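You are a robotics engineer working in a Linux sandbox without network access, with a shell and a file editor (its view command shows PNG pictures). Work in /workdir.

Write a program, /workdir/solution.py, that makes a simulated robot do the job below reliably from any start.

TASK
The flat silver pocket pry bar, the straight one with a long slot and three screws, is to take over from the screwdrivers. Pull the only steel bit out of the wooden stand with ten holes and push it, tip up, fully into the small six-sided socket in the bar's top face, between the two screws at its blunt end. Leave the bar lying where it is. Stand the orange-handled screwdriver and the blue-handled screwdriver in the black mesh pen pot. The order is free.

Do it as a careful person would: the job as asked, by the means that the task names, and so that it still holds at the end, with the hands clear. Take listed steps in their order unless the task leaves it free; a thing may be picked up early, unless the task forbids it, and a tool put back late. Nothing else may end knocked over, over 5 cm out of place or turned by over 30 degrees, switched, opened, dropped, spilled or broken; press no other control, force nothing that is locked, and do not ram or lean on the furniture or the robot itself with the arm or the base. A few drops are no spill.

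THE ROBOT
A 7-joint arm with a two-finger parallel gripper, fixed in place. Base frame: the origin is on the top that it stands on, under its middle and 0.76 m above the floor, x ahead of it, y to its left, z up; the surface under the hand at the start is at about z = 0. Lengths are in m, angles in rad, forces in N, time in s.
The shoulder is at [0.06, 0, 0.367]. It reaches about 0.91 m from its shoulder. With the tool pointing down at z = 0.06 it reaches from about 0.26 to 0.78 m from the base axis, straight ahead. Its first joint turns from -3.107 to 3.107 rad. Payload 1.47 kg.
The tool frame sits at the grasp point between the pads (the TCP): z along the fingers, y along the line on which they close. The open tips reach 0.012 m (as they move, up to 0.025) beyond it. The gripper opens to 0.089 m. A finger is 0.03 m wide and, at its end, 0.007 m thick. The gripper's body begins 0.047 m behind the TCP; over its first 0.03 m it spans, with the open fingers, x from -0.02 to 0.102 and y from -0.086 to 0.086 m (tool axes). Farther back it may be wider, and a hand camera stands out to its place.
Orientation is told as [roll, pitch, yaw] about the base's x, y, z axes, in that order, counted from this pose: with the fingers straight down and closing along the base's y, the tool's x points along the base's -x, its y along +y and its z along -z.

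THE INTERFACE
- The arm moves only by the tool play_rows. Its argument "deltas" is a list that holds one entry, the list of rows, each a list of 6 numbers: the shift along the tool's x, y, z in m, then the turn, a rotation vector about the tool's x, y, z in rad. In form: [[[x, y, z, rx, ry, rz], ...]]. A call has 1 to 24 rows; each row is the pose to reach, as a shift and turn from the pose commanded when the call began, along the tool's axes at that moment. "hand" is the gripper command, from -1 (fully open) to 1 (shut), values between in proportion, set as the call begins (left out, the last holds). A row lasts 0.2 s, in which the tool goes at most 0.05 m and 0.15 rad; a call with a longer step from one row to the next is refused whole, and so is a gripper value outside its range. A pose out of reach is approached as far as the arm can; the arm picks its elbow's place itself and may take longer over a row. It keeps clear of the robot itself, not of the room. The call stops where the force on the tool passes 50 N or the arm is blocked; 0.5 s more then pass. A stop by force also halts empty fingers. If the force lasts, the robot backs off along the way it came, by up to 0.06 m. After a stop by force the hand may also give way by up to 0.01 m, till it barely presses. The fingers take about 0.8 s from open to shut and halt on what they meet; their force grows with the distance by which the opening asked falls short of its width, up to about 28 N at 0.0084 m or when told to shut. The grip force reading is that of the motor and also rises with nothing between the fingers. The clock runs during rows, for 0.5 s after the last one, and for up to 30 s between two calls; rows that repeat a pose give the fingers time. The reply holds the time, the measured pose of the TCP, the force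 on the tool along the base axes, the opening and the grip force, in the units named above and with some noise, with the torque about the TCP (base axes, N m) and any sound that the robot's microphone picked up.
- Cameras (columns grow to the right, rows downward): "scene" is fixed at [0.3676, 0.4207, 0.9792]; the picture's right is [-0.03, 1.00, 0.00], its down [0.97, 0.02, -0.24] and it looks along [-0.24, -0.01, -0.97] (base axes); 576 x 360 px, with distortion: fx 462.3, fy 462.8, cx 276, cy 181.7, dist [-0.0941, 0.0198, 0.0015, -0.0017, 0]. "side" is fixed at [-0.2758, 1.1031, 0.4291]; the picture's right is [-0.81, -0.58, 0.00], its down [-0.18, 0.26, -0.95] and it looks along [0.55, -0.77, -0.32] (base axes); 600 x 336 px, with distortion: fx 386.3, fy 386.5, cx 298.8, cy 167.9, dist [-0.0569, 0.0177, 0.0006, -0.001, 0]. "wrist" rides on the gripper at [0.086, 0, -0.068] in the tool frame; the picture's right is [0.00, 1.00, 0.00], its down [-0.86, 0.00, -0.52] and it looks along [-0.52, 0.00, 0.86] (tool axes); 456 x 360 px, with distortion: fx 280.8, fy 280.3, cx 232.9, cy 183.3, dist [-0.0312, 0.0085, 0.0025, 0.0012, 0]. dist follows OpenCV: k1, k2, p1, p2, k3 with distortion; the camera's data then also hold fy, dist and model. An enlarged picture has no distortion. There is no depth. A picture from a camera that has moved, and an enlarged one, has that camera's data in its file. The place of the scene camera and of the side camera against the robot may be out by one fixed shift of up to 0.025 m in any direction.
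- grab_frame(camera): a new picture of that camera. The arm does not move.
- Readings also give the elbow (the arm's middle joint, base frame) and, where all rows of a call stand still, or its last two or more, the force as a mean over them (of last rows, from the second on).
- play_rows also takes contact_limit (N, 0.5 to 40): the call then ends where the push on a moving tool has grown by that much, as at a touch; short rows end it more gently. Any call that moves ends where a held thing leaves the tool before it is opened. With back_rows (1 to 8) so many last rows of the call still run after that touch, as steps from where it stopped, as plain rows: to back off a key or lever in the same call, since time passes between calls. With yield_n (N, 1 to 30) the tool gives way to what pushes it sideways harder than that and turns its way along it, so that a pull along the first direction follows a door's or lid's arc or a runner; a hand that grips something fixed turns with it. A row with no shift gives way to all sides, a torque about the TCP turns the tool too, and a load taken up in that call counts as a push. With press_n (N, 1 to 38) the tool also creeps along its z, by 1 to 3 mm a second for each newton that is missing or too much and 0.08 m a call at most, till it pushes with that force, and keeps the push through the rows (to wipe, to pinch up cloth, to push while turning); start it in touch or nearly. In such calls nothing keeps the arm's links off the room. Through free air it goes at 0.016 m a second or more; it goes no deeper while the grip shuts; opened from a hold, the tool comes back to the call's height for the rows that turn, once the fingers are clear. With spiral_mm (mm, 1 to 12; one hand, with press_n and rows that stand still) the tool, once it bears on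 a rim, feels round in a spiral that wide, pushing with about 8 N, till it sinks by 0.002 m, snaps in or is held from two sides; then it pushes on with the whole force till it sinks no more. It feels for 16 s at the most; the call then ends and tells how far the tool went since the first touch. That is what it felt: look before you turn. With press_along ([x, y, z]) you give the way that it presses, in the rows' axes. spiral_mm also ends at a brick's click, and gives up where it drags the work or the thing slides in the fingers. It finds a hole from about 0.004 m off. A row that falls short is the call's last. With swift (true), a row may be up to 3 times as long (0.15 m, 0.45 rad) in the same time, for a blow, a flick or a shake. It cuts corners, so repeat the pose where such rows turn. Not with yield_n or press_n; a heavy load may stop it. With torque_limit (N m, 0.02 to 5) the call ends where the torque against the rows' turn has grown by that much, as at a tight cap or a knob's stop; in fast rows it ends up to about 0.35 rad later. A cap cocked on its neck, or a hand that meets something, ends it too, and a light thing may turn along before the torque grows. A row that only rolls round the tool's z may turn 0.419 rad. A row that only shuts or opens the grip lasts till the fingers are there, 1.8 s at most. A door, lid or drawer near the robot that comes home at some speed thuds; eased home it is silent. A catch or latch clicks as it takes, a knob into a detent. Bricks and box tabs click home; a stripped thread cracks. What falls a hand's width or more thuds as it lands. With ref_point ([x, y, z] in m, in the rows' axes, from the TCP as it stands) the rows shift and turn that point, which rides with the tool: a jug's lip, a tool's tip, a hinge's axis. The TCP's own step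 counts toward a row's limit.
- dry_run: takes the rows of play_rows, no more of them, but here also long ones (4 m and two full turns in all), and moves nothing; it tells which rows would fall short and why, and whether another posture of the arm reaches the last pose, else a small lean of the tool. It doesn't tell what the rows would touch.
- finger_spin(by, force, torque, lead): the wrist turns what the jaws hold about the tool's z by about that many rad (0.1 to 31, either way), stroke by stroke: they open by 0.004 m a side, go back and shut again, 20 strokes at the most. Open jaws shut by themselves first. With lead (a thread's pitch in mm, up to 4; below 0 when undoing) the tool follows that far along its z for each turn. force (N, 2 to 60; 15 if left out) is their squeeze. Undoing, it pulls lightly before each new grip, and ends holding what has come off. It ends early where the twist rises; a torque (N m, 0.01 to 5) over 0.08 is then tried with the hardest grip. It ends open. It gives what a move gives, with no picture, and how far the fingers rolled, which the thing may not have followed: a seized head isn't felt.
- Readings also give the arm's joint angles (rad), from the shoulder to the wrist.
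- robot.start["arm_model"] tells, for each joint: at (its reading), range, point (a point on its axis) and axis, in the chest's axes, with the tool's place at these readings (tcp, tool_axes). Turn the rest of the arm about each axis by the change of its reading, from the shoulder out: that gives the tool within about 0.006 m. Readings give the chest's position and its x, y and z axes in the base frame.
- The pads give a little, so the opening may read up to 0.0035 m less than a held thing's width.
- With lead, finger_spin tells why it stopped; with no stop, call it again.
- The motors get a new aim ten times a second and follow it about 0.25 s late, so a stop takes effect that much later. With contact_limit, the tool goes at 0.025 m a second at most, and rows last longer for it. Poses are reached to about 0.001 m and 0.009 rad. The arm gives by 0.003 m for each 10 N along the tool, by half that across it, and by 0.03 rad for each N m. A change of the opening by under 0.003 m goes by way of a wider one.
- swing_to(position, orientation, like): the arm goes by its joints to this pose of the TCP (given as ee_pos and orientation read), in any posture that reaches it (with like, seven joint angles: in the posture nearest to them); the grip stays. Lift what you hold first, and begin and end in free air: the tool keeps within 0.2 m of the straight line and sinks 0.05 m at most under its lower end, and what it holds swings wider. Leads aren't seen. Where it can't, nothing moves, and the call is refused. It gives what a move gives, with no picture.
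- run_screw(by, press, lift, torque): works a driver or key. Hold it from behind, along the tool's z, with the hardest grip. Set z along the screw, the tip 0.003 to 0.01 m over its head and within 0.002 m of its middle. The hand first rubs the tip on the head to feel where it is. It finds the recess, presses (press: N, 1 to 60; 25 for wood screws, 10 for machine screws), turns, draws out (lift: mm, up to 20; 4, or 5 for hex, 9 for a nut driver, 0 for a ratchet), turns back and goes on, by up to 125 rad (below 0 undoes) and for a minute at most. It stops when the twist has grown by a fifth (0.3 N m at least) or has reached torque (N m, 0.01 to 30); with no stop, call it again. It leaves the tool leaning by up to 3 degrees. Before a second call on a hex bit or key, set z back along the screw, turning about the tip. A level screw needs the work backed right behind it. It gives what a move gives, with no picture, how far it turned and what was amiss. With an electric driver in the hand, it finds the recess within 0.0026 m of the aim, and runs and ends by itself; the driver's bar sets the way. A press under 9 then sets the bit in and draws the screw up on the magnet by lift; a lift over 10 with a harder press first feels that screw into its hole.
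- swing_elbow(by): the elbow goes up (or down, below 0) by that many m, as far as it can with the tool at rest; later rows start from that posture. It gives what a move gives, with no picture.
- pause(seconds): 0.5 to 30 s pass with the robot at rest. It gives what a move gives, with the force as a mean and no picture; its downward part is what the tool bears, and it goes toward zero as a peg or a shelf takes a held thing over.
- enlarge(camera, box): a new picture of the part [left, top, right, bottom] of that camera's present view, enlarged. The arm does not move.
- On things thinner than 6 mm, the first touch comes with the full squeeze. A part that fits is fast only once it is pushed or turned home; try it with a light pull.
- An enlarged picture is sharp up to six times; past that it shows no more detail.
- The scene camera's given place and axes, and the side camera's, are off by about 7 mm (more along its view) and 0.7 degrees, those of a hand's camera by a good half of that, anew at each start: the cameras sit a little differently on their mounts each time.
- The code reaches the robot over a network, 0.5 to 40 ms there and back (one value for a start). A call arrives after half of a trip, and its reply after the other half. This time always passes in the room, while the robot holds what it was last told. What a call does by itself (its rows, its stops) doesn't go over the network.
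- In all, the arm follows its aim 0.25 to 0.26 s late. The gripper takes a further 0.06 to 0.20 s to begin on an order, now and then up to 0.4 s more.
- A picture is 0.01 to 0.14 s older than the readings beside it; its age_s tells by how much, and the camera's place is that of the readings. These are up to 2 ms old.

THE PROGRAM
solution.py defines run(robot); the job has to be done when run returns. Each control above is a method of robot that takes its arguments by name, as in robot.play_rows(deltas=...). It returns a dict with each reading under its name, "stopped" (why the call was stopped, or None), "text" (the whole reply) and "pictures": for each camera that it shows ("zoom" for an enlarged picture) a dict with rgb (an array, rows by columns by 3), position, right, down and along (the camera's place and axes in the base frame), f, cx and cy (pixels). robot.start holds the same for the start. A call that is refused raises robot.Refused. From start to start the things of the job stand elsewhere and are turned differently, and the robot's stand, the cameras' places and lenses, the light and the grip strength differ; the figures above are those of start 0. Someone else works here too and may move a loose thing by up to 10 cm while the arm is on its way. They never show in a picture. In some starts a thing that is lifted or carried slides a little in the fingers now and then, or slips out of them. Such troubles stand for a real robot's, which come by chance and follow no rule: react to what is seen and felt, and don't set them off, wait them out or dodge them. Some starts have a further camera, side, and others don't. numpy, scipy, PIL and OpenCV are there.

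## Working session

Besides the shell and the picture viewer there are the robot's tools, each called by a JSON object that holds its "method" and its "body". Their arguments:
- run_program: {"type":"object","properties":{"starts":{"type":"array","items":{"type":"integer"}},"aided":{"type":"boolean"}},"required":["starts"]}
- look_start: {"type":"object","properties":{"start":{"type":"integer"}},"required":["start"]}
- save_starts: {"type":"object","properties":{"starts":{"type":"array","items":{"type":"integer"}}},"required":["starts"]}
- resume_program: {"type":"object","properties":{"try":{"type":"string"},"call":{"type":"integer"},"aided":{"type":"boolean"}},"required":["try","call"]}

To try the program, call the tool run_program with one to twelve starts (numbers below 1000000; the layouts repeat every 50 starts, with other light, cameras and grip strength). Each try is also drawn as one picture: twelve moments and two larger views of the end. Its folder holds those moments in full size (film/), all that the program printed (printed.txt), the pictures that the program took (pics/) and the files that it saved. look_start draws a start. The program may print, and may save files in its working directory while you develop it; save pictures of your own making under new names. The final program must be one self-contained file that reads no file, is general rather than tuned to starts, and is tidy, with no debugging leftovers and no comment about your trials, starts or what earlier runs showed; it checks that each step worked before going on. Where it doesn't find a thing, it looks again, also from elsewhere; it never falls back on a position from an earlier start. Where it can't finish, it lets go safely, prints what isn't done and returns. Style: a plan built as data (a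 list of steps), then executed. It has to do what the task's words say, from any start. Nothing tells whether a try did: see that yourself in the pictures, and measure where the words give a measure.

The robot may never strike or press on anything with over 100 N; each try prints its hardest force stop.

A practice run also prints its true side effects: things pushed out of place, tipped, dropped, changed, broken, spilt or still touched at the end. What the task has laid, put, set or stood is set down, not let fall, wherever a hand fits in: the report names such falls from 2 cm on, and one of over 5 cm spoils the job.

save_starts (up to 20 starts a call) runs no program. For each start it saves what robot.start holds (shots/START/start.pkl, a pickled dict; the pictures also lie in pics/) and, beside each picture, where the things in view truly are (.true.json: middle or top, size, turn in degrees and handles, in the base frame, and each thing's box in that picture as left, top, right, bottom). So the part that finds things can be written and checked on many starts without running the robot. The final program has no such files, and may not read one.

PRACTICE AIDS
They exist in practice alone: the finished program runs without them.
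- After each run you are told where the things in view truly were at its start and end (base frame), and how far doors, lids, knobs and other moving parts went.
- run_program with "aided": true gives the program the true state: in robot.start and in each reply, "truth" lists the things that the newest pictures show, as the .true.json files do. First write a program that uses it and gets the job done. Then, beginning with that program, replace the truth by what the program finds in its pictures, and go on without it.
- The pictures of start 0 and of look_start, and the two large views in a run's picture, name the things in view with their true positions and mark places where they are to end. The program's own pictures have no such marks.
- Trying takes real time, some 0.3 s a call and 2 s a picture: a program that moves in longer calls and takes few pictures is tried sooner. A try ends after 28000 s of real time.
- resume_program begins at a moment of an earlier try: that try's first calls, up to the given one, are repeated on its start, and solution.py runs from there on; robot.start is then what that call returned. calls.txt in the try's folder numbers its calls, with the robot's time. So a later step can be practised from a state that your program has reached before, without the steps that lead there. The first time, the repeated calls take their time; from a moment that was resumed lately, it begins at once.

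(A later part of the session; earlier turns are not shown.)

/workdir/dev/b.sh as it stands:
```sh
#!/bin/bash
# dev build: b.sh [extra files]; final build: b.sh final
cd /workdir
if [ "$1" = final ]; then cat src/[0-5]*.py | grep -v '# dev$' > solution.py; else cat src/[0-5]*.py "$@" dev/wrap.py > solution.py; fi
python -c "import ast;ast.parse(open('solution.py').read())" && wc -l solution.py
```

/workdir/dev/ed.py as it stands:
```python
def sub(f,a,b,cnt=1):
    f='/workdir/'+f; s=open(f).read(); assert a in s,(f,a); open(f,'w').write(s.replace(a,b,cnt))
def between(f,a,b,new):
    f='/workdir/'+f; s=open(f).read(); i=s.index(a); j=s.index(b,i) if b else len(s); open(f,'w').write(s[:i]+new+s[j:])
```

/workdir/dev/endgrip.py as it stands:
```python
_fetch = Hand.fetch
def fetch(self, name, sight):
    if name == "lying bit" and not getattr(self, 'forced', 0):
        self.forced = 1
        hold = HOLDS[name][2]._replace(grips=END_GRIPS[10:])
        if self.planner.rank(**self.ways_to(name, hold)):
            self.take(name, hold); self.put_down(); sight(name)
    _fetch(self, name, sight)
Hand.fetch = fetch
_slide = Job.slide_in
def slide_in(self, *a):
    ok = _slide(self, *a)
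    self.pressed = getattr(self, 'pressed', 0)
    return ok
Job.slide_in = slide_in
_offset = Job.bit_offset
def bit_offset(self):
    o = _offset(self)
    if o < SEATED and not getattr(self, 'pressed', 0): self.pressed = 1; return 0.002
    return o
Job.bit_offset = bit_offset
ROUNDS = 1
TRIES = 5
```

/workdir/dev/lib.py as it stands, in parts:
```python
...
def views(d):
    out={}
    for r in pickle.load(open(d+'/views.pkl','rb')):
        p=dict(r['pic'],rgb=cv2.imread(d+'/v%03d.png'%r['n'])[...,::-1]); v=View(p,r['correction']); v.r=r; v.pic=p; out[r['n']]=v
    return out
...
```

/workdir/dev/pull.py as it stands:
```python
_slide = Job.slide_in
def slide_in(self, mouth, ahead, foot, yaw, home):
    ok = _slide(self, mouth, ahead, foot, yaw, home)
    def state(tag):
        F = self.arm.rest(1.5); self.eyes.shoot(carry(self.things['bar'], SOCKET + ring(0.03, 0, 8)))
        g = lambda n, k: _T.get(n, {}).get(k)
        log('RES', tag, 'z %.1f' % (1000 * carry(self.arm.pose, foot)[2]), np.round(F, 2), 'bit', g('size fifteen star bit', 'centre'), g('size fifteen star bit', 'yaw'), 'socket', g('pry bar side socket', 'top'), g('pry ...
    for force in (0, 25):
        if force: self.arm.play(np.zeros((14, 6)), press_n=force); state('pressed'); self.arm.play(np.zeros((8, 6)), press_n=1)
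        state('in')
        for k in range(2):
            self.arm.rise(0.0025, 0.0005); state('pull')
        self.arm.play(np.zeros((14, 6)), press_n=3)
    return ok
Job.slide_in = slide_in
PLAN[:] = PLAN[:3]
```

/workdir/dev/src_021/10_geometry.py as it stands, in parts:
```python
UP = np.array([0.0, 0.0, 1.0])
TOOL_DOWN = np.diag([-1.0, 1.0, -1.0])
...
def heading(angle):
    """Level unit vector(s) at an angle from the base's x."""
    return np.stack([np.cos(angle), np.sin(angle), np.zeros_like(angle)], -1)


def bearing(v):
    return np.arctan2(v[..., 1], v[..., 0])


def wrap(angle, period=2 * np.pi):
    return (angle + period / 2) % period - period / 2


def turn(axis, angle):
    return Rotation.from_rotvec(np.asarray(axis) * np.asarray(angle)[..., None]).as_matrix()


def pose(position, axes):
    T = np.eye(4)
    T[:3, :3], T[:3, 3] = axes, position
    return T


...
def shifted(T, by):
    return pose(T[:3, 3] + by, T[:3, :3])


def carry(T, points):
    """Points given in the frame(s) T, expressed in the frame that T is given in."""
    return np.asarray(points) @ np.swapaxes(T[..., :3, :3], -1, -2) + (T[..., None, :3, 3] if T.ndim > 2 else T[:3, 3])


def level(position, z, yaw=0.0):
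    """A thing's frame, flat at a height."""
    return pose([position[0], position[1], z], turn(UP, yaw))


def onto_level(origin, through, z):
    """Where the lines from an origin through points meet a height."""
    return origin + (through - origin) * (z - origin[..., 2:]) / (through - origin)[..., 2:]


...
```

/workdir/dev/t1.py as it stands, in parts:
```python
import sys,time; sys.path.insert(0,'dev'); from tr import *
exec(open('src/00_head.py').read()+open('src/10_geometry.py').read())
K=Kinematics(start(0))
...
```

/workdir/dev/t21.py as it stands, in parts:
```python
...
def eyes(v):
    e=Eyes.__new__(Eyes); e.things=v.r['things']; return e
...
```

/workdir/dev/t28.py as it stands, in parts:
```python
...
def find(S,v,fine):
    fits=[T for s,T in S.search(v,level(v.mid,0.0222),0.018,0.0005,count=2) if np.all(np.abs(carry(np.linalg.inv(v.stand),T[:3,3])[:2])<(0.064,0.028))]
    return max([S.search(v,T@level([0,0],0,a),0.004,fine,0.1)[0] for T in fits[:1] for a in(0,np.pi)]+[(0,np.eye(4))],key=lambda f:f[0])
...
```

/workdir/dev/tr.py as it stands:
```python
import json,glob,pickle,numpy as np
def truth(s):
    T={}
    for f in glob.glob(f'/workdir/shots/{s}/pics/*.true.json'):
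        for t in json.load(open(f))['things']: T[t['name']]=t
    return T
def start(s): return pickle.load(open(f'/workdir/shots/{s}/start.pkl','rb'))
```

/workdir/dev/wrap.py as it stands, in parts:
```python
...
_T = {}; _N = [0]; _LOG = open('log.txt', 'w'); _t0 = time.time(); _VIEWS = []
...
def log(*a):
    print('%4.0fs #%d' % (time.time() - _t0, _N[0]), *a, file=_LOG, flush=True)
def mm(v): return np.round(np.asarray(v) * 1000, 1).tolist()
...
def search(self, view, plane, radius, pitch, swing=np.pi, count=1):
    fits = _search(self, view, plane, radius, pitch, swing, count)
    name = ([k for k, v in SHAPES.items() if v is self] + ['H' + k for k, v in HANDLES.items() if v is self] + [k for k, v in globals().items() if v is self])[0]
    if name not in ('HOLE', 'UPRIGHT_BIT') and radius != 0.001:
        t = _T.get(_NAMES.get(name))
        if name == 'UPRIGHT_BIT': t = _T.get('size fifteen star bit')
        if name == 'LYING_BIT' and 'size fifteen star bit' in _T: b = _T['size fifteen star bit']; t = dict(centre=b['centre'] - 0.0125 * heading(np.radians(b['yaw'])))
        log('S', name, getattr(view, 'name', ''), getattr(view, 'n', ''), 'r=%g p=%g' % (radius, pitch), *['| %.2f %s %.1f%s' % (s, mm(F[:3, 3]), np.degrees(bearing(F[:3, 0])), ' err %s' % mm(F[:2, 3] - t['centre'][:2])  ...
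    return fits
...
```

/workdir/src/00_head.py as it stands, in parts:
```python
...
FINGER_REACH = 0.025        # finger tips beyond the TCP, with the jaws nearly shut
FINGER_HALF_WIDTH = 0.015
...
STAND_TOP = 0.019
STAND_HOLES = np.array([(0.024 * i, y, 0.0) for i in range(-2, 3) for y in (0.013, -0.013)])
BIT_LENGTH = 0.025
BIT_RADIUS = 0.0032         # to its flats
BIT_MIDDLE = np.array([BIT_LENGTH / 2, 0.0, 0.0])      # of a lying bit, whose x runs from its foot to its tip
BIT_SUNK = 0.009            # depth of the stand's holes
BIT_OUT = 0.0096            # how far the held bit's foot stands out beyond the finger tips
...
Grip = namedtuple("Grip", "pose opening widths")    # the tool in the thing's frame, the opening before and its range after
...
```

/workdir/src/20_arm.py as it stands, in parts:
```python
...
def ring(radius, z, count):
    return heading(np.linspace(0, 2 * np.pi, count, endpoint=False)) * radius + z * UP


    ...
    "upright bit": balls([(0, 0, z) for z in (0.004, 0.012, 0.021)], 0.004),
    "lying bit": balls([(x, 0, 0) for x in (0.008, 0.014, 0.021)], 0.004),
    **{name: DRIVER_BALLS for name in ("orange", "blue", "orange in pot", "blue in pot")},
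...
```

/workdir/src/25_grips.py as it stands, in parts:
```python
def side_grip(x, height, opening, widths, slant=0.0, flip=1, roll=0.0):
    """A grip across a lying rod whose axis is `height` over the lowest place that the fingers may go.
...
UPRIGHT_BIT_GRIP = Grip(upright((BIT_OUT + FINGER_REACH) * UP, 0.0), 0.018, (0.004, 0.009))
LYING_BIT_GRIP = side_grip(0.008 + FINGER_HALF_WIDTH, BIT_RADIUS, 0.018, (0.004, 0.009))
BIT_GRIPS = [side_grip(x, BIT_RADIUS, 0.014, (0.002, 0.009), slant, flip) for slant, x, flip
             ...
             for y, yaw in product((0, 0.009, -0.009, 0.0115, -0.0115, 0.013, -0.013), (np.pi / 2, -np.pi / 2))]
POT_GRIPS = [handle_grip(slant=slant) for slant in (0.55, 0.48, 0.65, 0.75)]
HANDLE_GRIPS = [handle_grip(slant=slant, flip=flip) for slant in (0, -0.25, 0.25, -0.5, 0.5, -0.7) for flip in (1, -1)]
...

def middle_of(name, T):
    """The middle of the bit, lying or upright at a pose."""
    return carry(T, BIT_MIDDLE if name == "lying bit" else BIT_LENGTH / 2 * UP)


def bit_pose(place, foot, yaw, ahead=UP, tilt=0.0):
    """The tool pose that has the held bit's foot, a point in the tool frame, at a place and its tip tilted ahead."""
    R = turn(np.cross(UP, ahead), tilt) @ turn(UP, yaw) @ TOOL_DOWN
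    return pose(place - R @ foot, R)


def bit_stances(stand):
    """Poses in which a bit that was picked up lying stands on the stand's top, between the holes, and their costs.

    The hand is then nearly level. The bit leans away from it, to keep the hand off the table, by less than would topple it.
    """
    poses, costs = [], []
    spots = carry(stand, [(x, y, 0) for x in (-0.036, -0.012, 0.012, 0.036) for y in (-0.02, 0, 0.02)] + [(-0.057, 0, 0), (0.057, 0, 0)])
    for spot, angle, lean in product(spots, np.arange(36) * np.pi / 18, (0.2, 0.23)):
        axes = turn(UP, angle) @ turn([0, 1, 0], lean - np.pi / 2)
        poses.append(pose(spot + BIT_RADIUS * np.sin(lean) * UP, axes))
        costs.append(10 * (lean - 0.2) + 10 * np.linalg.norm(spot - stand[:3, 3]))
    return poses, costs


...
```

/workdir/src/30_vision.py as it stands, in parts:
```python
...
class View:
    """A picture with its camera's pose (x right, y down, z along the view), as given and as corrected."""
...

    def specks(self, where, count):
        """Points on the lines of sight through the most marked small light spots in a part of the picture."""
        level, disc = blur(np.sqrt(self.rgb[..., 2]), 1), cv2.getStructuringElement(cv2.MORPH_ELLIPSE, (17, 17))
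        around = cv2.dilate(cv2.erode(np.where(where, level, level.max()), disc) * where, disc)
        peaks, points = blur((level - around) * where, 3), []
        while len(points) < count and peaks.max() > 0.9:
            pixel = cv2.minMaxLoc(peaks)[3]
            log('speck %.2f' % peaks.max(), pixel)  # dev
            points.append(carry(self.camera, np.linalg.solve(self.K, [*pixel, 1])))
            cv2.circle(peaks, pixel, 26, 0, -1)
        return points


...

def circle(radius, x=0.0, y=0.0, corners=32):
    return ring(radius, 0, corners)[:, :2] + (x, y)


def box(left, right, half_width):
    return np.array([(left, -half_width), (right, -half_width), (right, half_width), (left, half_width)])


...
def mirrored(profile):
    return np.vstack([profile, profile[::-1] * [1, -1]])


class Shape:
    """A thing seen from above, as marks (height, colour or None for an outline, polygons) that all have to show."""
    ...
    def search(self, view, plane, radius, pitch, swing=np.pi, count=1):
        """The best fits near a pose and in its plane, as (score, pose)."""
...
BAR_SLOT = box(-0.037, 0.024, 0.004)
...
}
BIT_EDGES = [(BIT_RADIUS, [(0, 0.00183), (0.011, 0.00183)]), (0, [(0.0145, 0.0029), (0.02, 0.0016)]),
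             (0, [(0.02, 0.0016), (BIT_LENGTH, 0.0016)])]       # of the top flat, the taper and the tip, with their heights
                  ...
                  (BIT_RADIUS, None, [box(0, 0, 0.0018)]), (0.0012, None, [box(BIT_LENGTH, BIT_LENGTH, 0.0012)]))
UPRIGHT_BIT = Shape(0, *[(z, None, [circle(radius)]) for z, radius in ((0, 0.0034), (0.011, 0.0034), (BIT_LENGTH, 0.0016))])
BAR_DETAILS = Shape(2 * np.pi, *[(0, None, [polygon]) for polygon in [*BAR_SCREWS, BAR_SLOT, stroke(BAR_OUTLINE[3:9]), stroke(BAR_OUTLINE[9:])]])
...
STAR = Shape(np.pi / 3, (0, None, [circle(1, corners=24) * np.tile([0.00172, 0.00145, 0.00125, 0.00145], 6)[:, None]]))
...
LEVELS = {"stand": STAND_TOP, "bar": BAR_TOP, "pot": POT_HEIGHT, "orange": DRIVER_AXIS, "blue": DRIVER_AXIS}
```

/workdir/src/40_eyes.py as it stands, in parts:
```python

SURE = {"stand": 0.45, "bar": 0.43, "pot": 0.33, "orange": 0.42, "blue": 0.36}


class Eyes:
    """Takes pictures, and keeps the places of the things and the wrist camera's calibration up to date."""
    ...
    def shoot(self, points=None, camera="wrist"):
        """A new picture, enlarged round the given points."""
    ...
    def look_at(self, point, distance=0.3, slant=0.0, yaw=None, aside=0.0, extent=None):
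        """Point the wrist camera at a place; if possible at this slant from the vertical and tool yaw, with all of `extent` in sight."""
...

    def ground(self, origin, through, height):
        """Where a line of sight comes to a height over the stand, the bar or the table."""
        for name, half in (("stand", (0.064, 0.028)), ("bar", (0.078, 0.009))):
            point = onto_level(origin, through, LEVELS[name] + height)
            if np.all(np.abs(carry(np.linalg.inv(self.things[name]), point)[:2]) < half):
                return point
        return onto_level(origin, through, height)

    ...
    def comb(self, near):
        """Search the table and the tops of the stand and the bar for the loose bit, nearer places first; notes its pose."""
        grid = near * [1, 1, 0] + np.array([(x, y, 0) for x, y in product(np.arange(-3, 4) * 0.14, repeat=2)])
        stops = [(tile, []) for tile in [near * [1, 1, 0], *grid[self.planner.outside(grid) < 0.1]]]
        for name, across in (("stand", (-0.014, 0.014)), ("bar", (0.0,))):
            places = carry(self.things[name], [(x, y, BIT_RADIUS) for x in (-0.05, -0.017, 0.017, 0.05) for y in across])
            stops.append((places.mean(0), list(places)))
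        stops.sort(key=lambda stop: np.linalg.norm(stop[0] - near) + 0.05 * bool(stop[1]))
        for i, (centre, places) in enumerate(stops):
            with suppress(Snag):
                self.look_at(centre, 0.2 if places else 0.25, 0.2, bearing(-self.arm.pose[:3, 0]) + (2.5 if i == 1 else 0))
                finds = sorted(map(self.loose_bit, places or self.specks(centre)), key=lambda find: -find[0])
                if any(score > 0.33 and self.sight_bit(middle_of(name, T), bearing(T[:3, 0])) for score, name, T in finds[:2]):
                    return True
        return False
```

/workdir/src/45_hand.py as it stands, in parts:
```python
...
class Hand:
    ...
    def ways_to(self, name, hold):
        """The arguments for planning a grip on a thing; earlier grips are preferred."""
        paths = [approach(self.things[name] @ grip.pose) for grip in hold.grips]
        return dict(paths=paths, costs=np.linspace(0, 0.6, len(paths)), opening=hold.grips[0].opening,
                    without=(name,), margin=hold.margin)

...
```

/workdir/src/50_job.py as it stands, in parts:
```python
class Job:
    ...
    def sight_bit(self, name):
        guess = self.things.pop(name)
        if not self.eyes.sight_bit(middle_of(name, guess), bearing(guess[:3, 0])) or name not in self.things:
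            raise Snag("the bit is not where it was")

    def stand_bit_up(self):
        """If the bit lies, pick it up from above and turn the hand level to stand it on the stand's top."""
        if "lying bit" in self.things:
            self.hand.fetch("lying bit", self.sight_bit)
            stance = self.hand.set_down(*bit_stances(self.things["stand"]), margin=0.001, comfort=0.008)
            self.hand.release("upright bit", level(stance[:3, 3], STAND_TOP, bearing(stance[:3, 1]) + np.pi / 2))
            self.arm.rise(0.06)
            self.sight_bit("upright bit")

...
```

```bash
cd /workdir && python - <<'EOF'
import sys; sys.path.insert(0,'dev')
from ed import *
sub('src/00_head.py','''BIT_MIDDLE = np.array([BIT_LENGTH / 2, 0.0, 0.0])      # of a lying bit, whose x runs from its foot to its tip
''','''BIT_ENDS = {"lying bit": np.outer([-0.5, 0.5], [BIT_LENGTH, 0, 0]),     # its foot and its tip, in its own frame
            "upright bit": np.outer([0, 1], [0, 0, BIT_LENGTH])}
''')
sub('src/20_arm.py','for x in (0.008, 0.014, 0.021)], 0.004)','for x in (-0.0045, 0.0015, 0.0085)], 0.004)')
between('src/25_grips.py','LYING_BIT_GRIP =','POT_GRIPS =','''LYING_BIT_GRIP = side_grip(FINGER_HALF_WIDTH - 0.0045, BIT_RADIUS, 0.018, (0.004, 0.009))
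BIT_GRIPS = [side_grip(x, BIT_RADIUS, 0.014, (0.002, 0.009), slant, flip) for slant, x, flip
             in product((0, -0.3, 0.3, -0.55, 0.55), (-0.0035, 0.0095, -0.0185), (1, -1)) if slant == 0 or x == -0.0035]
END_GRIPS = [Grip(pose([0, y, FINGER_REACH - BIT_RADIUS], turn(UP, yaw) @ TOOL_DOWN), 0.033, (0.02, 0.027))
             for y, yaw in product((0, 0.009, -0.009, 0.0115, -0.0115, 0.013, -0.013), (np.pi / 2, -np.pi / 2))]
''')
between('src/25_grips.py','def middle_of','def bit_pose','''def ends_of(name, T):
    """The foot and the tip of the bit, lying or upright at a pose."""
    return carry(T, BIT_ENDS[name])


''')
sub('src/25_grips.py','pose(spot + BIT_RADIUS * np.sin(lean) * UP, axes)','pose(spot + BIT_RADIUS * np.sin(lean) * UP + BIT_LENGTH / 2 * axes[:, 0], axes)')
between('src/30_vision.py','BIT_EDGES =','UPRIGHT_BIT =','''BIT_OUTLINE = np.array([(-1.5, 3), (2, 2.9), (7.5, 1.6), (12.5, 1.6)]) / 1000      # one side of its taper and tip
BIT_FLAT = box(-0.0125, -0.0015, 0.00183)
BIT_EDGES = [(BIT_RADIUS, BIT_FLAT[2:]), (0, BIT_OUTLINE[1:3]), (0, BIT_OUTLINE[2:])]
LYING_BIT = Shape(2 * np.pi, *[(z, None, [edge * [1, side]]) for z, edge in BIT_EDGES for side in (1, -1)],
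                  (0, None, [BIT_FLAT[2:] * [1, side] for side in (1.94, -1.94)]),
                  (BIT_RADIUS, None, [box(-0.0125, -0.0125, 0.0018)]), (0.0012, None, [box(0.0125, 0.0125, 0.0012)]))
BIT_ON_WOOD = Shape(2 * np.pi, *LYING_BIT.marks, (BIT_RADIUS, steel, [BIT_FLAT]), (0.001, steel, [mirrored(BIT_OUTLINE)]),
                    (0.0005, steel, [box(0.0055, 0.0125, 0.0016)]))
''')
sub('src/30_vision.py','''def circle(''','''def steel(rgb):
    """How grey the picture is, as against wood."""
    return 6 * np.minimum(rgb[..., 2] / (rgb[..., 0] + 20), 0.9)


def circle(''')
between('src/40_eyes.py','    def ground(','    def specks(','''    def under(self, point):
        """The thing whose top is under a point, if it is not the table."""
        return next((name for name, half in TOPS.items()
                     if np.all(np.abs(carry(np.linalg.inv(self.things[name]), point)[:2]) < half)), None)

    def ground(self, origin, through, height):
        """Where a line of sight comes to a height over the stand, the bar or the table, and over which of them."""
        for name in TOPS:
            point = onto_level(origin, through, LEVELS[name] + height)
            if self.under(point) == name:
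                return point, name
        return onto_level(origin, through, height), None

    def loose_bit(self, place):
        """What is most like the bit in an enlargement round a place: its score, whether it lies or stands, and its pose."""
        view = self.shoot(place + ring(0.029, 0, 4))
        (axis, support), (foot, _) = (self.ground(view.camera[:3, 3], place, height) for height in (BIT_RADIUS, 0.0))
        shape, pitch = (BIT_ON_WOOD, 0.00025) if support == "stand" else (LYING_BIT, 0.0004)
        finds = []
        for _, rough in shape.search(view, level(axis, axis[2]), 0.018, 0.0005, count=2):
            in_slot = np.all(np.abs(carry(np.linalg.inv(self.things["bar"]), rough[:3, 3])[:2] - BAR_SLOT.mean(0)) < np.ptp(BAR_SLOT, axis=0) / 2)
            if self.under(rough[:3, 3]) == support and not in_slot and not finds:       # the slot holds the bar's own bits
                finds = [(*shape.search(view, rough @ level([0, 0], 0, yaw), 0.003, pitch, 0.08)[0], "lying bit") for yaw in (0, np.pi)]
        for _, rough in UPRIGHT_BIT.search(view, level(foot, foot[2]), 0.018, 0.0003, count=3):
            score, tip = STAR.search(view, shifted(rough, BIT_LENGTH * UP), 0.0015, 0.00012)[0]
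            finds.append((score, shifted(tip, -BIT_LENGTH * UP), "upright bit"))
        best = max(finds, key=lambda find: find[0]); t = _T.get('size fifteen star bit', {})  # dev
        log('RES loose %.2f' % best[0], best[2], mm(ends_of(best[2], best[1]).mean(0)), '%.0f' % np.degrees(bearing(best[1][:3, 0])), 'true', t.get('centre'), t.get('yaw'), t.get('foot_top_z'))  # dev
        return max(finds, key=lambda find: find[0])

    def sight_bit(self, name, guess):
        """Look closely for the loose bit from up to four sides; notes its pose once two views agree on it."""
        place, earlier = ends_of(name, guess).mean(0), []
        for side in np.array([0.5, -0.5, 0, 1]) * np.pi:
            self.look_at(place, 0.17, 0.25, bearing(guess[:3, 0]) + side, extent=place + ring(0.015, 0, 6))
            score, fit, name = self.loose_bit(place)
            for other_score, other, other_name in earlier:
                apart = np.linalg.norm(ends_of(name, fit) - ends_of(other_name, other), axis=1).max()
                if score + other_score > 0.9 and apart < 0.004:
                    middle = np.average([fit[:3, 3], other[:3, 3]], 0, [score ** 3, other_score ** 3])
                    self.things[name] = pose(middle, (fit if score > other_score else other)[:3, :3])
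                    return True
            earlier.append((score, fit, name))
            if len(earlier) > 1 and max(find[0] for find in earlier) < 0.36:
                break
        return False

''')
between('src/40_eyes.py','        for name, across in','        stops.sort','''        for name, spots in (("stand", STAND_HOLES), ("bar", np.outer(np.arange(-2, 3), [0.03, 0, 0]))):
            stops.append((self.things[name][:3, 3], list(carry(self.things[name], spots + BIT_RADIUS * UP))))
''')
sub('src/40_eyes.py','self.sight_bit(middle_of(name, T), bearing(T[:3, 0])) for score, name, T in','self.sight_bit(name, T) for score, T, name in')
sub('src/40_eyes.py','''"blue": 0.36}
''','''"blue": 0.36}
TOPS = {"stand": (0.064, 0.028), "bar": (0.078, 0.009)}     # half sizes of the tops on which the bit may come to lie
''')
sub('src/50_job.py','''        guess = self.things.pop(name)
        if not self.eyes.sight_bit(middle_of(name, guess), bearing(guess[:3, 0])) or''','''        if not self.eyes.sight_bit(name, self.things.pop(name)) or''')
sub('src/50_job.py','level(stance[:3, 3], STAND_TOP,','level(ends_of("lying bit", stance)[0], STAND_TOP,')
sub('src/45_hand.py','without=(name,), margin','without=(name, self.eyes.under(self.things[name][:3, 3]) if name == "lying bit" else None), margin')
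sub('dev/wrap.py',"""        if name == 'LYING_BIT' and 'size fifteen star bit' in _T: b = _T['size fifteen star bit']; t = dict(centre=b['centre'] - 0.0125 * heading(np.radians(b['yaw'])))\n""","""        if name in ('LYING_BIT', 'BIT_ON_WOOD'): t = _T.get('size fifteen star bit')\n""")
EOF
grep -n "middle_of\|BIT_MIDDLE" src/*.py dev/wrap.py dev/drop.py dev/endgrip.py dev/t23.py; cat dev/t23.py; cat dev/t10.py | head -30
```

```text
from t10 import *
for s in (12,0,9,5,24,30):
    arm,things,P=setup(s); things.pop('orange'); things.pop('blue'); h=Hand(arm,P,None); out=[]
    for nm,x,y,yaw in (('stand',0.071,0,90),('stand',0.068,0,90),('stand',0,0.032,0),('stand',0,-0.032,0),('stand',0,0.0405,90),('bar',0.05,0.0127,0),('bar',0.05,-0.0127,0),('bar',0.05,0.0215,90),('bar',0.05,-0.0215,90),('bar',0.05,0.02,45)):
        T=things[nm]@level([x,y],0,np.radians(yaw))@level([-0.0125,0],0); T[2,3]=BIT_RADIUS; things['lying bit']=T
        out.append(''.join(str(min(9,len(P.rank(**h.ways_to('lying bit',H))))) for H in HOLDS['lying bit']))
    print(s,out)
from lib import *
class Fake: pass
def setup(s):
    r=Fake(); r.start=start(s); arm=Arm(r); things=true_poses(truth(s)); P=Planner(arm,things)
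    ends=np.vstack([SHAPES[n].extent(things[n],0.015) for n in things]); P.area=ConvexHull(ends[:,:2]).equations
    return arm,things,P
if __name__=='__main__':
  for s in map(int,sys.argv[1:]):
    arm,things,P=setup(s); out='%2d'%s; t0=time.time()
    for name in ('orange','blue'):
        D=things[name]; P.load=np.zeros((0,4))
        good=P.rank([approach(D@g.pose) for g in POT_GRIPS],0.15*np.arange(4),0.042,without=(name,))
        anyg=[]
        for gs in (HANDLE_GRIPS,SHAFT_GRIPS):
            op=gs[0].opening
            anyg.append(len(P.rank([approach(D@g.pose) for g in gs],np.zeros(len(gs)),op,without=(name,))))
        g=POT_GRIPS[good[0][1]] if good else POT_GRIPS[0]; inside=np.linalg.inv(g.pose)
        things.pop(name); P.load=placed(inside,BULK[name])
        paths,costs=pot_paths(things['pot'],inside); R=P.rank(paths,costs,0.04,margin=0.001,comfort=0.006)
        out+=' | %s grip %s any %s place %d/%d'%(name[:2],[(int(i),round(float(c),1)) for c,i,_ in good[:1]],anyg,len(R),len(paths))
        if R: things[name]=paths[R[0][1]][-1]@inside; out+=' c=%.2f/%.2f'%(R[0][0],costs[R[0][1]])
    print(out,'%.0fs'%(time.time()-t0),flush=True)
```

```bash
cd /workdir && cat > dev/t29.py <<'EOF'
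from lib import *
import lib
lib.log=lambda *a:None; lib._T={}
B='size fifteen star bit'
def load(dirs):
    out=[]
    for d in dirs:
        last=None
        for r in pickle.load(open(d+'/views.pkl','rb')):
            for t in r['truth'] or []:
                if t['name']==B: last=t
            if r['caller'] in('loose_bit','sight_lying_bit') and last and r['pic']['f']>400:
                v=View(dict(r['pic'],rgb=np.zeros((360,456,3),np.uint8)),r['correction']); v.r=r; v.d=d; v.t=last
                v.up=last['foot_top_z'][1]-last['foot_top_z'][0]>0.02
                c=np.array(last['centre']); v.c=c
                v.mid=onto_level(v.camera[:3,3],carry(v.camera,np.linalg.inv(v.K)@np.r_[v.size/2,1]),c[2])
                v.dist=np.linalg.norm(v.mid-c); out.append(v)
    return out
def run1(v):
    v.rgb=cv2.imread(v.d+'/v%03d.png'%v.r['n'])[...,::-1].astype(np.float32)
    e=Eyes.__new__(Eyes); e.things=v.r['things']; e.shoot=lambda p:v
    return e.loose_bit(v.mid)
if __name__=='__main__':
    V=load(sorted(glob.glob('runs/02[3-9]_*')))
    pos=[v for v in V if v.dist<0.012]; neg=[v for v in V if v.dist>0.05]
    print(len(pos),len(neg))
    if sys.argv[1]=='pos':
      for v in [v for v in pos if '029' not in v.d]+[v for v in pos if '029' in v.d][::3]:
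        t0=time.time(); s,T,n=run1(v)
        print(v.d[5:],v.r['n'],'up' if v.up else 'ly','z%.0f'%(v.c[2]*1000),n[:2],'%.2f'%s,mm(ends_of(n,T).mean(0)-v.c),'' if v.up else '%.0f'%np.degrees(wrap(bearing(T[:3,0])-np.radians(v.t['yaw']))),'%.0fs'%(time.time()-t0),flush=True)
    else:
      print(np.round(sorted([run1(v)[0] for v in neg[::14]])[::-1],2))
EOF
(python dev/t29.py neg > /tmp/neg.txt 2>&1 &) ; time python dev/t29.py pos | paste - - ; cat /tmp/neg.txt
```

```text
real	4m30.193s
user	0m2.176s
sys	1m18.749s
```

```bash
cd /workdir && free -m | head -2; pkill -f t29.py; sed -i "s/v.r=r; v.d=d; v.t=last/v.r=r; v.d=d; v.t=last; v.rgb=None/" dev/t29.py && (python dev/t29.py neg > /tmp/neg.txt 2>&1 &) ; cd /workdir; time python dev/t29.py pos | paste - - ; cat /tmp/neg.txt
```

```text
               total        used        free      shared  buff/cache   available
Mem:            3987        3264         776          13         141         723
154 1168	024_start7 47 ly z3 ly 0.43 [-0.4, -0.5, 0.2] 2 2s
025_start4 36 ly z3 ly 0.73 [0.0, 0.1, 0.2] -0 2s	025_start4 39 ly z3 ly 0.77 [0.3, 0.1, 0.2] -0 1s
025_start4 40 ly z3 ly 0.56 [0.3, 0.1, 0.2] 0 2s	025_start4 41 ly z3 ly 0.32 [0.6, 0.1, 0.2] -2 2s
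025_start4 51 ly z3 ly 0.81 [-0.1, 0.8, 0.2] -0 2s	025_start4 55 ly z3 ly 0.84 [-0.3, 0.6, 0.2] -0 2s
025_start4 56 ly z3 ly 0.72 [-0.3, 0.7, 0.2] 1 2s	025_start4 58 up z32 up 0.69 [-0.1, 0.3, -0.5]  3s
025_start4 59 up z32 up 0.65 [0.0, 0.6, -0.5]  3s	025_start4 60 up z32 up 0.49 [-0.2, 0.5, -0.5]  3s
025_start9 30 up z13 up 0.72 [-0.2, 0.6, -0.5]  2s	025_start9 31 up z13 up 0.74 [-0.2, 0.6, -0.5]  2s
025_start9 33 up z13 up 0.74 [-0.2, 0.6, -0.5]  2s	025_start9 34 up z13 up 0.74 [-0.2, 0.6, -0.5]  2s
025_start9 35 up z13 up 0.71 [0.1, 0.7, -0.5]  2s	025_start9 36 up z13 up 0.64 [-0.3, 0.0, -0.5]  2s
025_start9 37 up z13 up 0.26 [-2.6, -8.0, -0.5]  2s	026_start0 36 ly z3 ly 0.50 [-0.4, -0.2, 0.2] -0 2s
026_start0 38 ly z3 ly 0.38 [4.6, -7.1, 0.2] -2 2s	026_start0 39 ly z3 ly 0.71 [-0.4, -0.5, 0.2] 1 2s
026_start0 41 ly z3 ly 0.67 [0.8, 0.2, 0.2] 0 2s	026_start0 42 ly z3 ly 0.77 [1.0, -0.2, 0.2] 1 2s
026_start0 43 ly z3 ly 0.58 [1.2, 0.2, 0.2] 1 2s	026_start0 45 up z32 up 0.43 [-0.6, 0.4, -0.5]  2s
026_start0 46 up z32 up 0.66 [0.1, 0.1, -0.5]  1s	026_start12 33 ly z3 ly 0.57 [-0.0, 1.3, 0.2] -0 2s
026_start12 41 ly z3 ly 0.70 [-0.0, 1.3, 0.2] -0 2s	026_start12 44 ly z3 ly 0.69 [0.1, 1.1, 0.2] -0 2s
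026_start12 45 ly z3 ly 0.35 [-8.3, -18.2, 19.2] 88 3s	026_start12 46 ly z3 ly 0.66 [-0.0, 0.9, 0.2] -1 2s
026_start12 47 ly z3 ly 0.51 [0.3, 1.7, 0.2] -1 2s	026_start12 52 ly z3 ly 0.75 [0.2, 1.2, 0.2] -0 2s
026_start12 53 ly z3 ly 0.33 [2.7, -6.5, 19.2] -0 3s	026_start12 54 ly z3 ly 0.56 [-0.4, 1.0, 0.2] -1 2s
026_start12 57 ly z3 ly 0.77 [0.3, 1.1, 0.2] -0 2s	026_start12 58 ly z3 up 0.36 [11.2, -14.5, 28.5] -178 3s
026_start12 59 ly z3 ly 0.62 [-0.1, 1.0, 0.2] -1 2s	026_start12 60 ly z3 ly 0.49 [-0.1, 1.3, 0.2] -1 2s
026_start12 71 ly z3 ly 0.57 [-0.0, 1.6, 0.2] -2 2s	026_start12 73 ly z3 ly 0.71 [0.1, 1.2, 0.2] -0 2s
026_start12 74 ly z3 up 0.32 [11.4, -14.5, 28.5] -179 3s	026_start12 75 ly z3 ly 0.63 [-0.5, 0.9, 0.2] -1 2s
026_start12 76 ly z3 ly 0.52 [-0.1, 1.5, 0.2] -1 2s	026_start12 106 ly z3 ly 0.65 [0.2, 1.5, 0.2] -0 2s
026_start12 109 ly z3 ly 0.33 [-3.6, -20.7, 19.2] -90 3s	026_start12 110 ly z3 ly 0.71 [0.3, 1.2, 0.2] -0 2s
026_start12 111 ly z3 ly 0.41 [-0.5, 1.4, 0.2] -1 2s	026_start12 112 ly z3 ly 0.57 [-0.5, 0.9, 0.2] -1 2s
026_start12 117 ly z3 ly 0.72 [-0.3, 1.1, 0.2] -0 2s	026_start12 120 ly z3 ly 0.79 [0.0, 1.1, 0.2] -1 2s
026_start12 121 ly z3 ly 0.37 [-8.3, -18.4, 19.2] 88 2s	026_start12 122 ly z3 ly 0.59 [-0.4, 1.1, 0.2] -1 2s
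026_start12 125 ly z3 ly 0.76 [0.3, 0.9, 0.2] -0 2s	026_start12 126 ly z3 ly 0.36 [-8.3, -18.3, 19.2] 88 3s
026_start12 127 ly z3 ly 0.65 [-0.0, 0.9, 0.2] -1 2s	026_start12 128 ly z3 ly 0.47 [0.0, 1.3, 0.2] -1 2s
026_start12 138 ly z3 ly 0.60 [-0.1, 1.8, 0.2] -2 2s	026_start12 148 ly z3 ly 0.47 [-0.2, 0.8, 0.2] 1 2s
026_start12 170 ly z3 ly 0.63 [-0.4, 1.0, 0.2] -1 2s	026_start12 173 ly z3 ly 0.78 [0.1, 1.0, 0.2] -0 2s
026_start12 174 ly z3 ly 0.37 [-8.3, -18.3, 19.2] 88 3s	026_start12 175 ly z3 ly 0.65 [-0.3, 0.8, 0.2] -1 2s
026_start12 176 ly z3 ly 0.48 [0.1, 1.4, 0.2] -1 2s	026_start12 189 ly z3 ly 0.27 [-5.6, -25.4, 19.2] 89 2s
026_start12 190 ly z3 ly 0.38 [24.0, -19.2, 19.2] 99 2s	026_start12 191 ly z3 ly 0.77 [0.1, 1.1, 0.2] -1 1s
026_start12 314 ly z3 ly 0.67 [-0.5, 1.3, 0.2] -1 2s	026_start12 317 ly z3 ly 0.77 [0.0, 1.1, 0.2] -0 2s
026_start12 318 ly z3 ly 0.35 [-8.4, -18.3, 19.2] 88 3s	026_start12 319 ly z3 ly 0.64 [-0.4, 0.9, 0.2] -1 2s
026_start9 31 ly z3 ly 0.46 [0.6, -0.0, 0.2] 1 2s	026_start9 34 ly z3 ly 0.75 [0.6, 0.0, 0.2] 0 2s
026_start9 35 ly z3 ly 0.56 [0.3, -0.1, 0.2] 0 2s	026_start9 37 ly z3 ly 0.59 [-2.3, -0.0, 0.2] 1 2s
026_start9 38 ly z3 ly 0.76 [0.3, -0.3, 0.2] 1 2s	026_start9 39 ly z3 ly 0.40 [0.3, -0.0, 0.2] -1 2s
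026_start9 40 ly z3 ly 0.72 [0.6, -0.3, 0.2] 0 2s	026_start9 42 up z32 up 0.43 [0.7, 0.1, -0.5]  3s
026_start9 43 up z32 up 0.79 [0.7, -0.8, -0.5]  2s	027_start10 33 ly z3 ly 0.49 [-1.0, -1.0, 0.2] -2 2s
027_start10 36 ly z3 ly 0.74 [-0.6, -0.4, 0.2] -0 2s	027_start10 37 ly z3 ly 0.58 [-0.1, -0.5, 0.2] -0 2s
027_start10 38 ly z3 ly 0.57 [-0.6, -0.2, 0.2] 2 2s	027_start10 41 ly z3 ly 0.70 [-0.5, -0.5, 0.2] -0 2s
027_start10 42 ly z3 ly 0.50 [-2.2, 2.3, 0.2] -2 2s	027_start10 43 ly z3 ly 0.51 [-0.8, -0.2, 0.2] 2 2s
027_start13 42 ly z22 ly 0.66 [0.6, 0.2, 0.2] -0 3s	027_start13 45 ly z22 ly 0.69 [0.3, 0.0, 0.2] -0 3s
027_start13 46 ly z22 ly 0.66 [-0.0, 0.4, 0.2] -0 3s	027_start13 47 ly z22 ly 0.56 [0.5, 0.1, 0.2] -0 3s
027_start13 48 ly z22 ly 0.68 [0.2, 0.6, 0.2] -1 3s	027_start13 157 ly z22 ly 0.65 [0.5, 0.1, 0.2] -1 3s
027_start3 30 ly z3 ly 0.54 [-0.4, 0.7, 0.2] -1 2s	027_start3 33 ly z3 ly 0.82 [-0.8, 0.4, 0.2] -0 2s
027_start3 34 ly z3 ly 0.50 [-1.8, -0.1, 0.2] 9 2s	027_start3 47 ly z3 ly 0.41 [-3.6, 1.0, 0.2] -6 2s
027_start3 49 ly z3 ly 0.86 [-0.6, 0.5, 0.2] -0 2s	027_start3 50 ly z3 ly 0.60 [-3.2, -0.7, 0.2] -2 2s
028_start10 32 ly z3 ly 0.51 [0.2, -0.6, 0.2] -2 2s	028_start10 35 ly z3 ly 0.52 [-2.5, 3.5, 0.2] 175 2s
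028_start10 36 ly z3 ly 0.73 [-0.2, -0.2, 0.2] -1 2s	028_start10 38 ly z3 ly 0.77 [-0.9, -0.5, 0.2] -0 2s
028_start10 39 ly z3 ly 0.51 [-3.0, 1.9, 0.2] -1 2s	028_start10 41 up z32 up 0.49 [-1.0, -0.4, -0.5]  3s
028_start10 42 up z32 up 0.66 [-0.6, -1.4, -0.5]  3s	028_start13 30 ly z3 ly 0.65 [-0.3, 0.3, 0.2] 1 2s
028_start13 33 ly z3 ly 0.60 [0.1, 0.5, 0.2] 1 2s	028_start13 34 ly z3 ly 0.70 [-0.5, 0.3, 0.2] 1 2s
028_start13 46 ly z3 ly 0.70 [-0.6, 0.0, 0.2] -0 2s	028_start13 48 ly z3 ly 0.41 [-0.2, -0.1, 0.2] 0 2s
028_start13 49 ly z3 ly 0.73 [-0.4, 0.2, 0.2] 0 2s	028_start13 50 ly z3 ly 0.57 [-0.8, -0.1, 0.2] 0 2s
028_start13 60 ly z3 ly 0.46 [0.9, 0.5, 0.2] -0 2s	028_start13 63 ly z3 ly 0.77 [0.2, 0.3, 0.2] -1 2s
028_start13 64 ly z3 ly 0.82 [0.8, 0.2, 0.2] -0 2s	028_start13 74 ly z3 ly 0.56 [-0.1, 0.3, 0.2] 3 2s
028_start13 75 ly z3 ly 0.59 [-1.7, 3.5, 0.2] 1 2s	028_start13 76 ly z3 ly 0.82 [-0.7, 0.2, 0.2] 1 2s
028_start13 78 up z32 up 0.45 [0.0, 1.5, -0.5]  3s	028_start13 79 up z32 up 0.55 [0.3, 0.4, -0.5]  3s
028_start3 30 ly z3 ly 0.53 [-0.6, 0.5, 0.2] -2 2s	028_start3 33 ly z3 ly 0.59 [-3.2, -0.9, 0.2] 4 2s
028_start3 34 ly z3 ly 0.80 [-0.6, -0.1, 0.2] 0 2s	028_start3 36 ly z3 ly 0.59 [-1.9, 3.6, 0.2] 0 2s
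028_start3 37 ly z3 ly 0.83 [-0.6, 0.5, 0.2] 0 2s	028_start3 39 up z32 up 0.48 [-0.5, 0.9, -0.5]  3s
028_start3 40 up z32 up 0.52 [-0.1, 0.3, -0.5]  3s	029_start14 174 ly z22 ly 0.55 [-0.5, -0.1, 0.2] 1 2s
029_start14 177 ly z22 ly 0.50 [-0.7, -0.0, 0.2] -1 3s	029_start14 299 ly z22 ly 0.48 [-0.7, -0.1, 0.2] -0 3s
029_start14 650 ly z22 ly 0.60 [-0.7, -0.7, 0.2] 0 3s	029_start14 1037 ly z22 ly 0.54 [-0.4, -0.0, 0.2] 1 3s
029_start14 1040 ly z22 ly 0.50 [-0.7, -0.1, 0.2] 0 3s	029_start14 1157 ly z22 ly 0.63 [-0.6, -0.4, 0.2] 1 3s
029_start14 1160 ly z22 ly 0.54 [-0.5, -0.8, 0.2] -1 3s	029_start14 1184 ly z22 ly 0.49 [-0.9, -0.2, 0.2] -0 3s
154 1168
[0.43 0.41 0.4  0.4  0.39 0.39 0.38 0.37 0.37 0.37 0.37 0.37 0.37 0.36
 0.36 0.36 0.36 0.36 0.35 0.35 0.34 0.34 0.34 0.34 0.33 0.33 0.32 0.32
 0.32 0.32 0.31 0.31 0.31 0.31 0.31 0.31 0.31 0.3  0.3  0.3  0.3  0.29
 0.29 0.29 0.29 0.29 0.29 0.29 0.29 0.28 0.28 0.28 0.27 0.27 0.27 0.27
 0.27 0.27 0.27 0.26 0.26 0.26 0.26 0.26 0.26 0.26 0.25 0.25 0.25 0.25
 0.25 0.24 0.24 0.24 0.24 0.24 0.23 0.23 0.22 0.22 0.22 0.21 0.21 0.21]
real	4m55.338s
user	4m50.387s
sys	0m0.431s
```

```bash
cd /workdir && printf '\nROUNDS = 1\nTRIES = 4\n' > dev/short.py && dev/b.sh dev/pull.py dev/short.py && rm -f runs/029_start14/v[2-9]??.png.bak
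```

```text
1505 solution.py
```

{"method": "run_program", "body": {"starts": [14,15,16], "aided": true}}

```text
start 14: the program ran to its end; ended at 154 s after 107 calls; force stops 0; side effects: none; picture: runs/030_start14/film.png
truly, at the start (base frame, m): size fifteen star bit middle [0.272, 0.293, 0.023], turned -45.0 degrees; pry bar side socket top [0.511, 0.341, 0.003], turned -137.0 degrees; cross screwdriver middle [0.622, 0.321, 0.011], turned -53.0 degrees; pen pot middle [0.324, 0.1, 0.049], turned -12.0 degrees; flat screwdriver middle [0.545, 0.165, 0.011], turned -111.0 degrees; bit stand middle [0.281, 0.284, 0.01], turned -135.0 degrees; cross bit middle [0.455, 0.289, 0.006], turned -137.0 degrees; pocket pry bar middle [0.472, 0.305, 0.004], turned -137.0 degrees; pry bar cover plate middle [0.481, 0.314, 0.008], turned -137.0 degrees; flat bit middle [0.48, 0.313, 0.006], turned -137.0 degrees
truly, at the end (base frame, m): size fifteen star bit middle [0.512, 0.342, 0.015], turned -65.0 degrees; pry bar side socket top [0.512, 0.342, 0.003], turned -137.0 degrees; cross screwdriver middle [0.622, 0.321, 0.011], turned -53.0 degrees; pen pot middle [0.324, 0.1, 0.049], turned -12.0 degrees; flat screwdriver middle [0.545, 0.165, 0.011], turned -111.0 degrees; socket-end screw middle [0.518, 0.348, 0.007], turned -137.0 degrees; notch screw middle [0.5, 0.33, 0.007], turned -137.0 degrees; pry bar cover plate middle [0.482, 0.314, 0.008], turned -137.0 degrees; flat bit middle [0.481, 0.314, 0.006], turned -137.0 degrees; pocket pry bar middle [0.473, 0.306, 0.004], turned -137.0 degrees; cross bit middle [0.456, 0.29, 0.006], turned -137.0 degrees; tip-end screw middle [0.437, 0.273, 0.007], turned -137.0 degrees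; bit stand middle [0.281, 0.285, 0.01], turned -135.0 degrees; bunch of keys middle [0.706, 0.129, 0.003], turned -105.0 degrees; wristwatch middle [0.564, 0.016, 0.005], turned -138.0 degrees; wallet middle [0.819, 0.199, 0.009], turned -128.0 degrees
real 160s, 35 pictures

start 15: the program ran to its end; ended at 153 s after 107 calls; force stops 0; side effects: none; picture: runs/030_start15/film.png
truly, at the start (base frame, m): size fifteen star bit middle [0.293, 0.273, 0.023], turned -45.0 degrees; pry bar side socket top [0.532, 0.32, 0.003], turned -137.0 degrees; cross screwdriver middle [0.496, 0.424, 0.011], turned -45.0 degrees; pen pot middle [0.445, 0.087, 0.049], turned -21.0 degrees; flat screwdriver middle [0.662, 0.332, 0.011], turned 102.0 degrees; bit stand middle [0.302, 0.264, 0.01], turned -135.0 degrees; cross bit middle [0.476, 0.268, 0.006], turned -137.0 degrees; pry bar cover plate middle [0.502, 0.293, 0.008], turned -137.0 degrees; flat bit middle [0.502, 0.292, 0.006], turned -137.0 degrees; pocket pry bar middle [0.494, 0.284, 0.004], turned -137.0 degrees
truly, at the end (base frame, m): size fifteen star bit middle [0.534, 0.321, 0.015], turned -59.0 degrees; pry bar side socket top [0.534, 0.321, 0.003], turned -130.0 degrees; cross screwdriver middle [0.496, 0.424, 0.011], turned -45.0 degrees; pen pot middle [0.445, 0.087, 0.049], turned -21.0 degrees; flat screwdriver middle [0.662, 0.332, 0.011], turned 102.0 degrees; socket-end screw middle [0.54, 0.328, 0.007], turned -130.0 degrees; notch screw middle [0.524, 0.308, 0.007], turned -130.0 degrees; pry bar cover plate middle [0.508, 0.29, 0.008], turned -130.0 degrees; flat bit middle [0.507, 0.289, 0.006], turned -130.0 degrees; pocket pry bar middle [0.5, 0.281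, 0.004], turned -130.0 degrees; cross bit middle [0.485, 0.262, 0.006], turned -130.0 degrees; tip-end screw middle [0.469, 0.243, 0.007], turned -130.0 degrees; bit stand middle [0.301, 0.265, 0.01], turned -135.0 degrees; bunch of keys middle [0.726, 0.108, 0.003], turned -105.0 degrees; wristwatch middle [0.585, -0.005, 0.005], turned -138.0 degrees; wallet middle [0.839, 0.179, 0.009], turned -128.0 degrees
real 158s, 35 pictures

start 16: the program ran to its end; ended at 153 s after 106 calls; force stops 0; side effects: none; picture: runs/030_start16/film.png
truly, at the start (base frame, m): pry bar side socket top [0.17, 0.603, 0.003], turned -92.0 degrees; cross screwdriver middle [0.183, 0.702, 0.011], turned 159.0 degrees; pen pot middle [0.281, 0.329, 0.049], turned -103.0 degrees; flat screwdriver middle [0.379, 0.679, 0.011], turned 92.0 degrees; threadlocker cap middle [0.535, 0.22, 0.067], turned -80.0 degrees; threadlocker stick middle [0.535, 0.22, 0.034], turned -80.0 degrees; torch middle [0.528, 0.42, 0.022], turned -86.0 degrees; wristwatch middle [0.438, 0.41, 0.005], turned -93.0 degrees; tin lid middle [0.42, -0.05, 0.057], turned -90.0 degrees; magnetic bit handle middle [0.244, 0.065, 0.011], turned 1.0 degrees
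truly, at the end (base frame, m): size fifteen star bit middle [0.17, 0.603, 0.015], turned -21.0 degrees; pry bar side socket top [0.17, 0.603, 0.003], turned -93.0 degrees; cross screwdriver middle [0.183, 0.702, 0.011], turned 159.0 degrees; pen pot middle [0.281, 0.329, 0.049], turned -103.0 degrees; flat screwdriver middle [0.379, 0.679, 0.011], turned 92.0 degrees; socket-end screw middle [0.17, 0.612, 0.007], turned -93.0 degrees; notch screw middle [0.17, 0.587, 0.007], turned -93.0 degrees; pry bar cover plate middle [0.168, 0.563, 0.008], turned -93.0 degrees; flat bit middle [0.168, 0.562, 0.006], turned -93.0 degrees; pocket pry bar middle [0.167, 0.551, 0.004], turned -93.0 degrees; cross bit middle [0.166, 0.527, 0.006], turned -93.0 degrees; tip-end screw middle [0.165, 0.502, 0.007], turned -93.0 degrees; bit stand middle [0.048, 0.4, 0.01], turned -90.0 degrees; bunch of keys middle [0.458, 0.59, 0.003], turned -60.0 degrees; wristwatch middle [0.438, 0.41, 0.005], turned -93.0 degrees; wallet middle [0.488, 0.72, 0.009], turned -83.0 degrees
real 166s, 35 pictures
```

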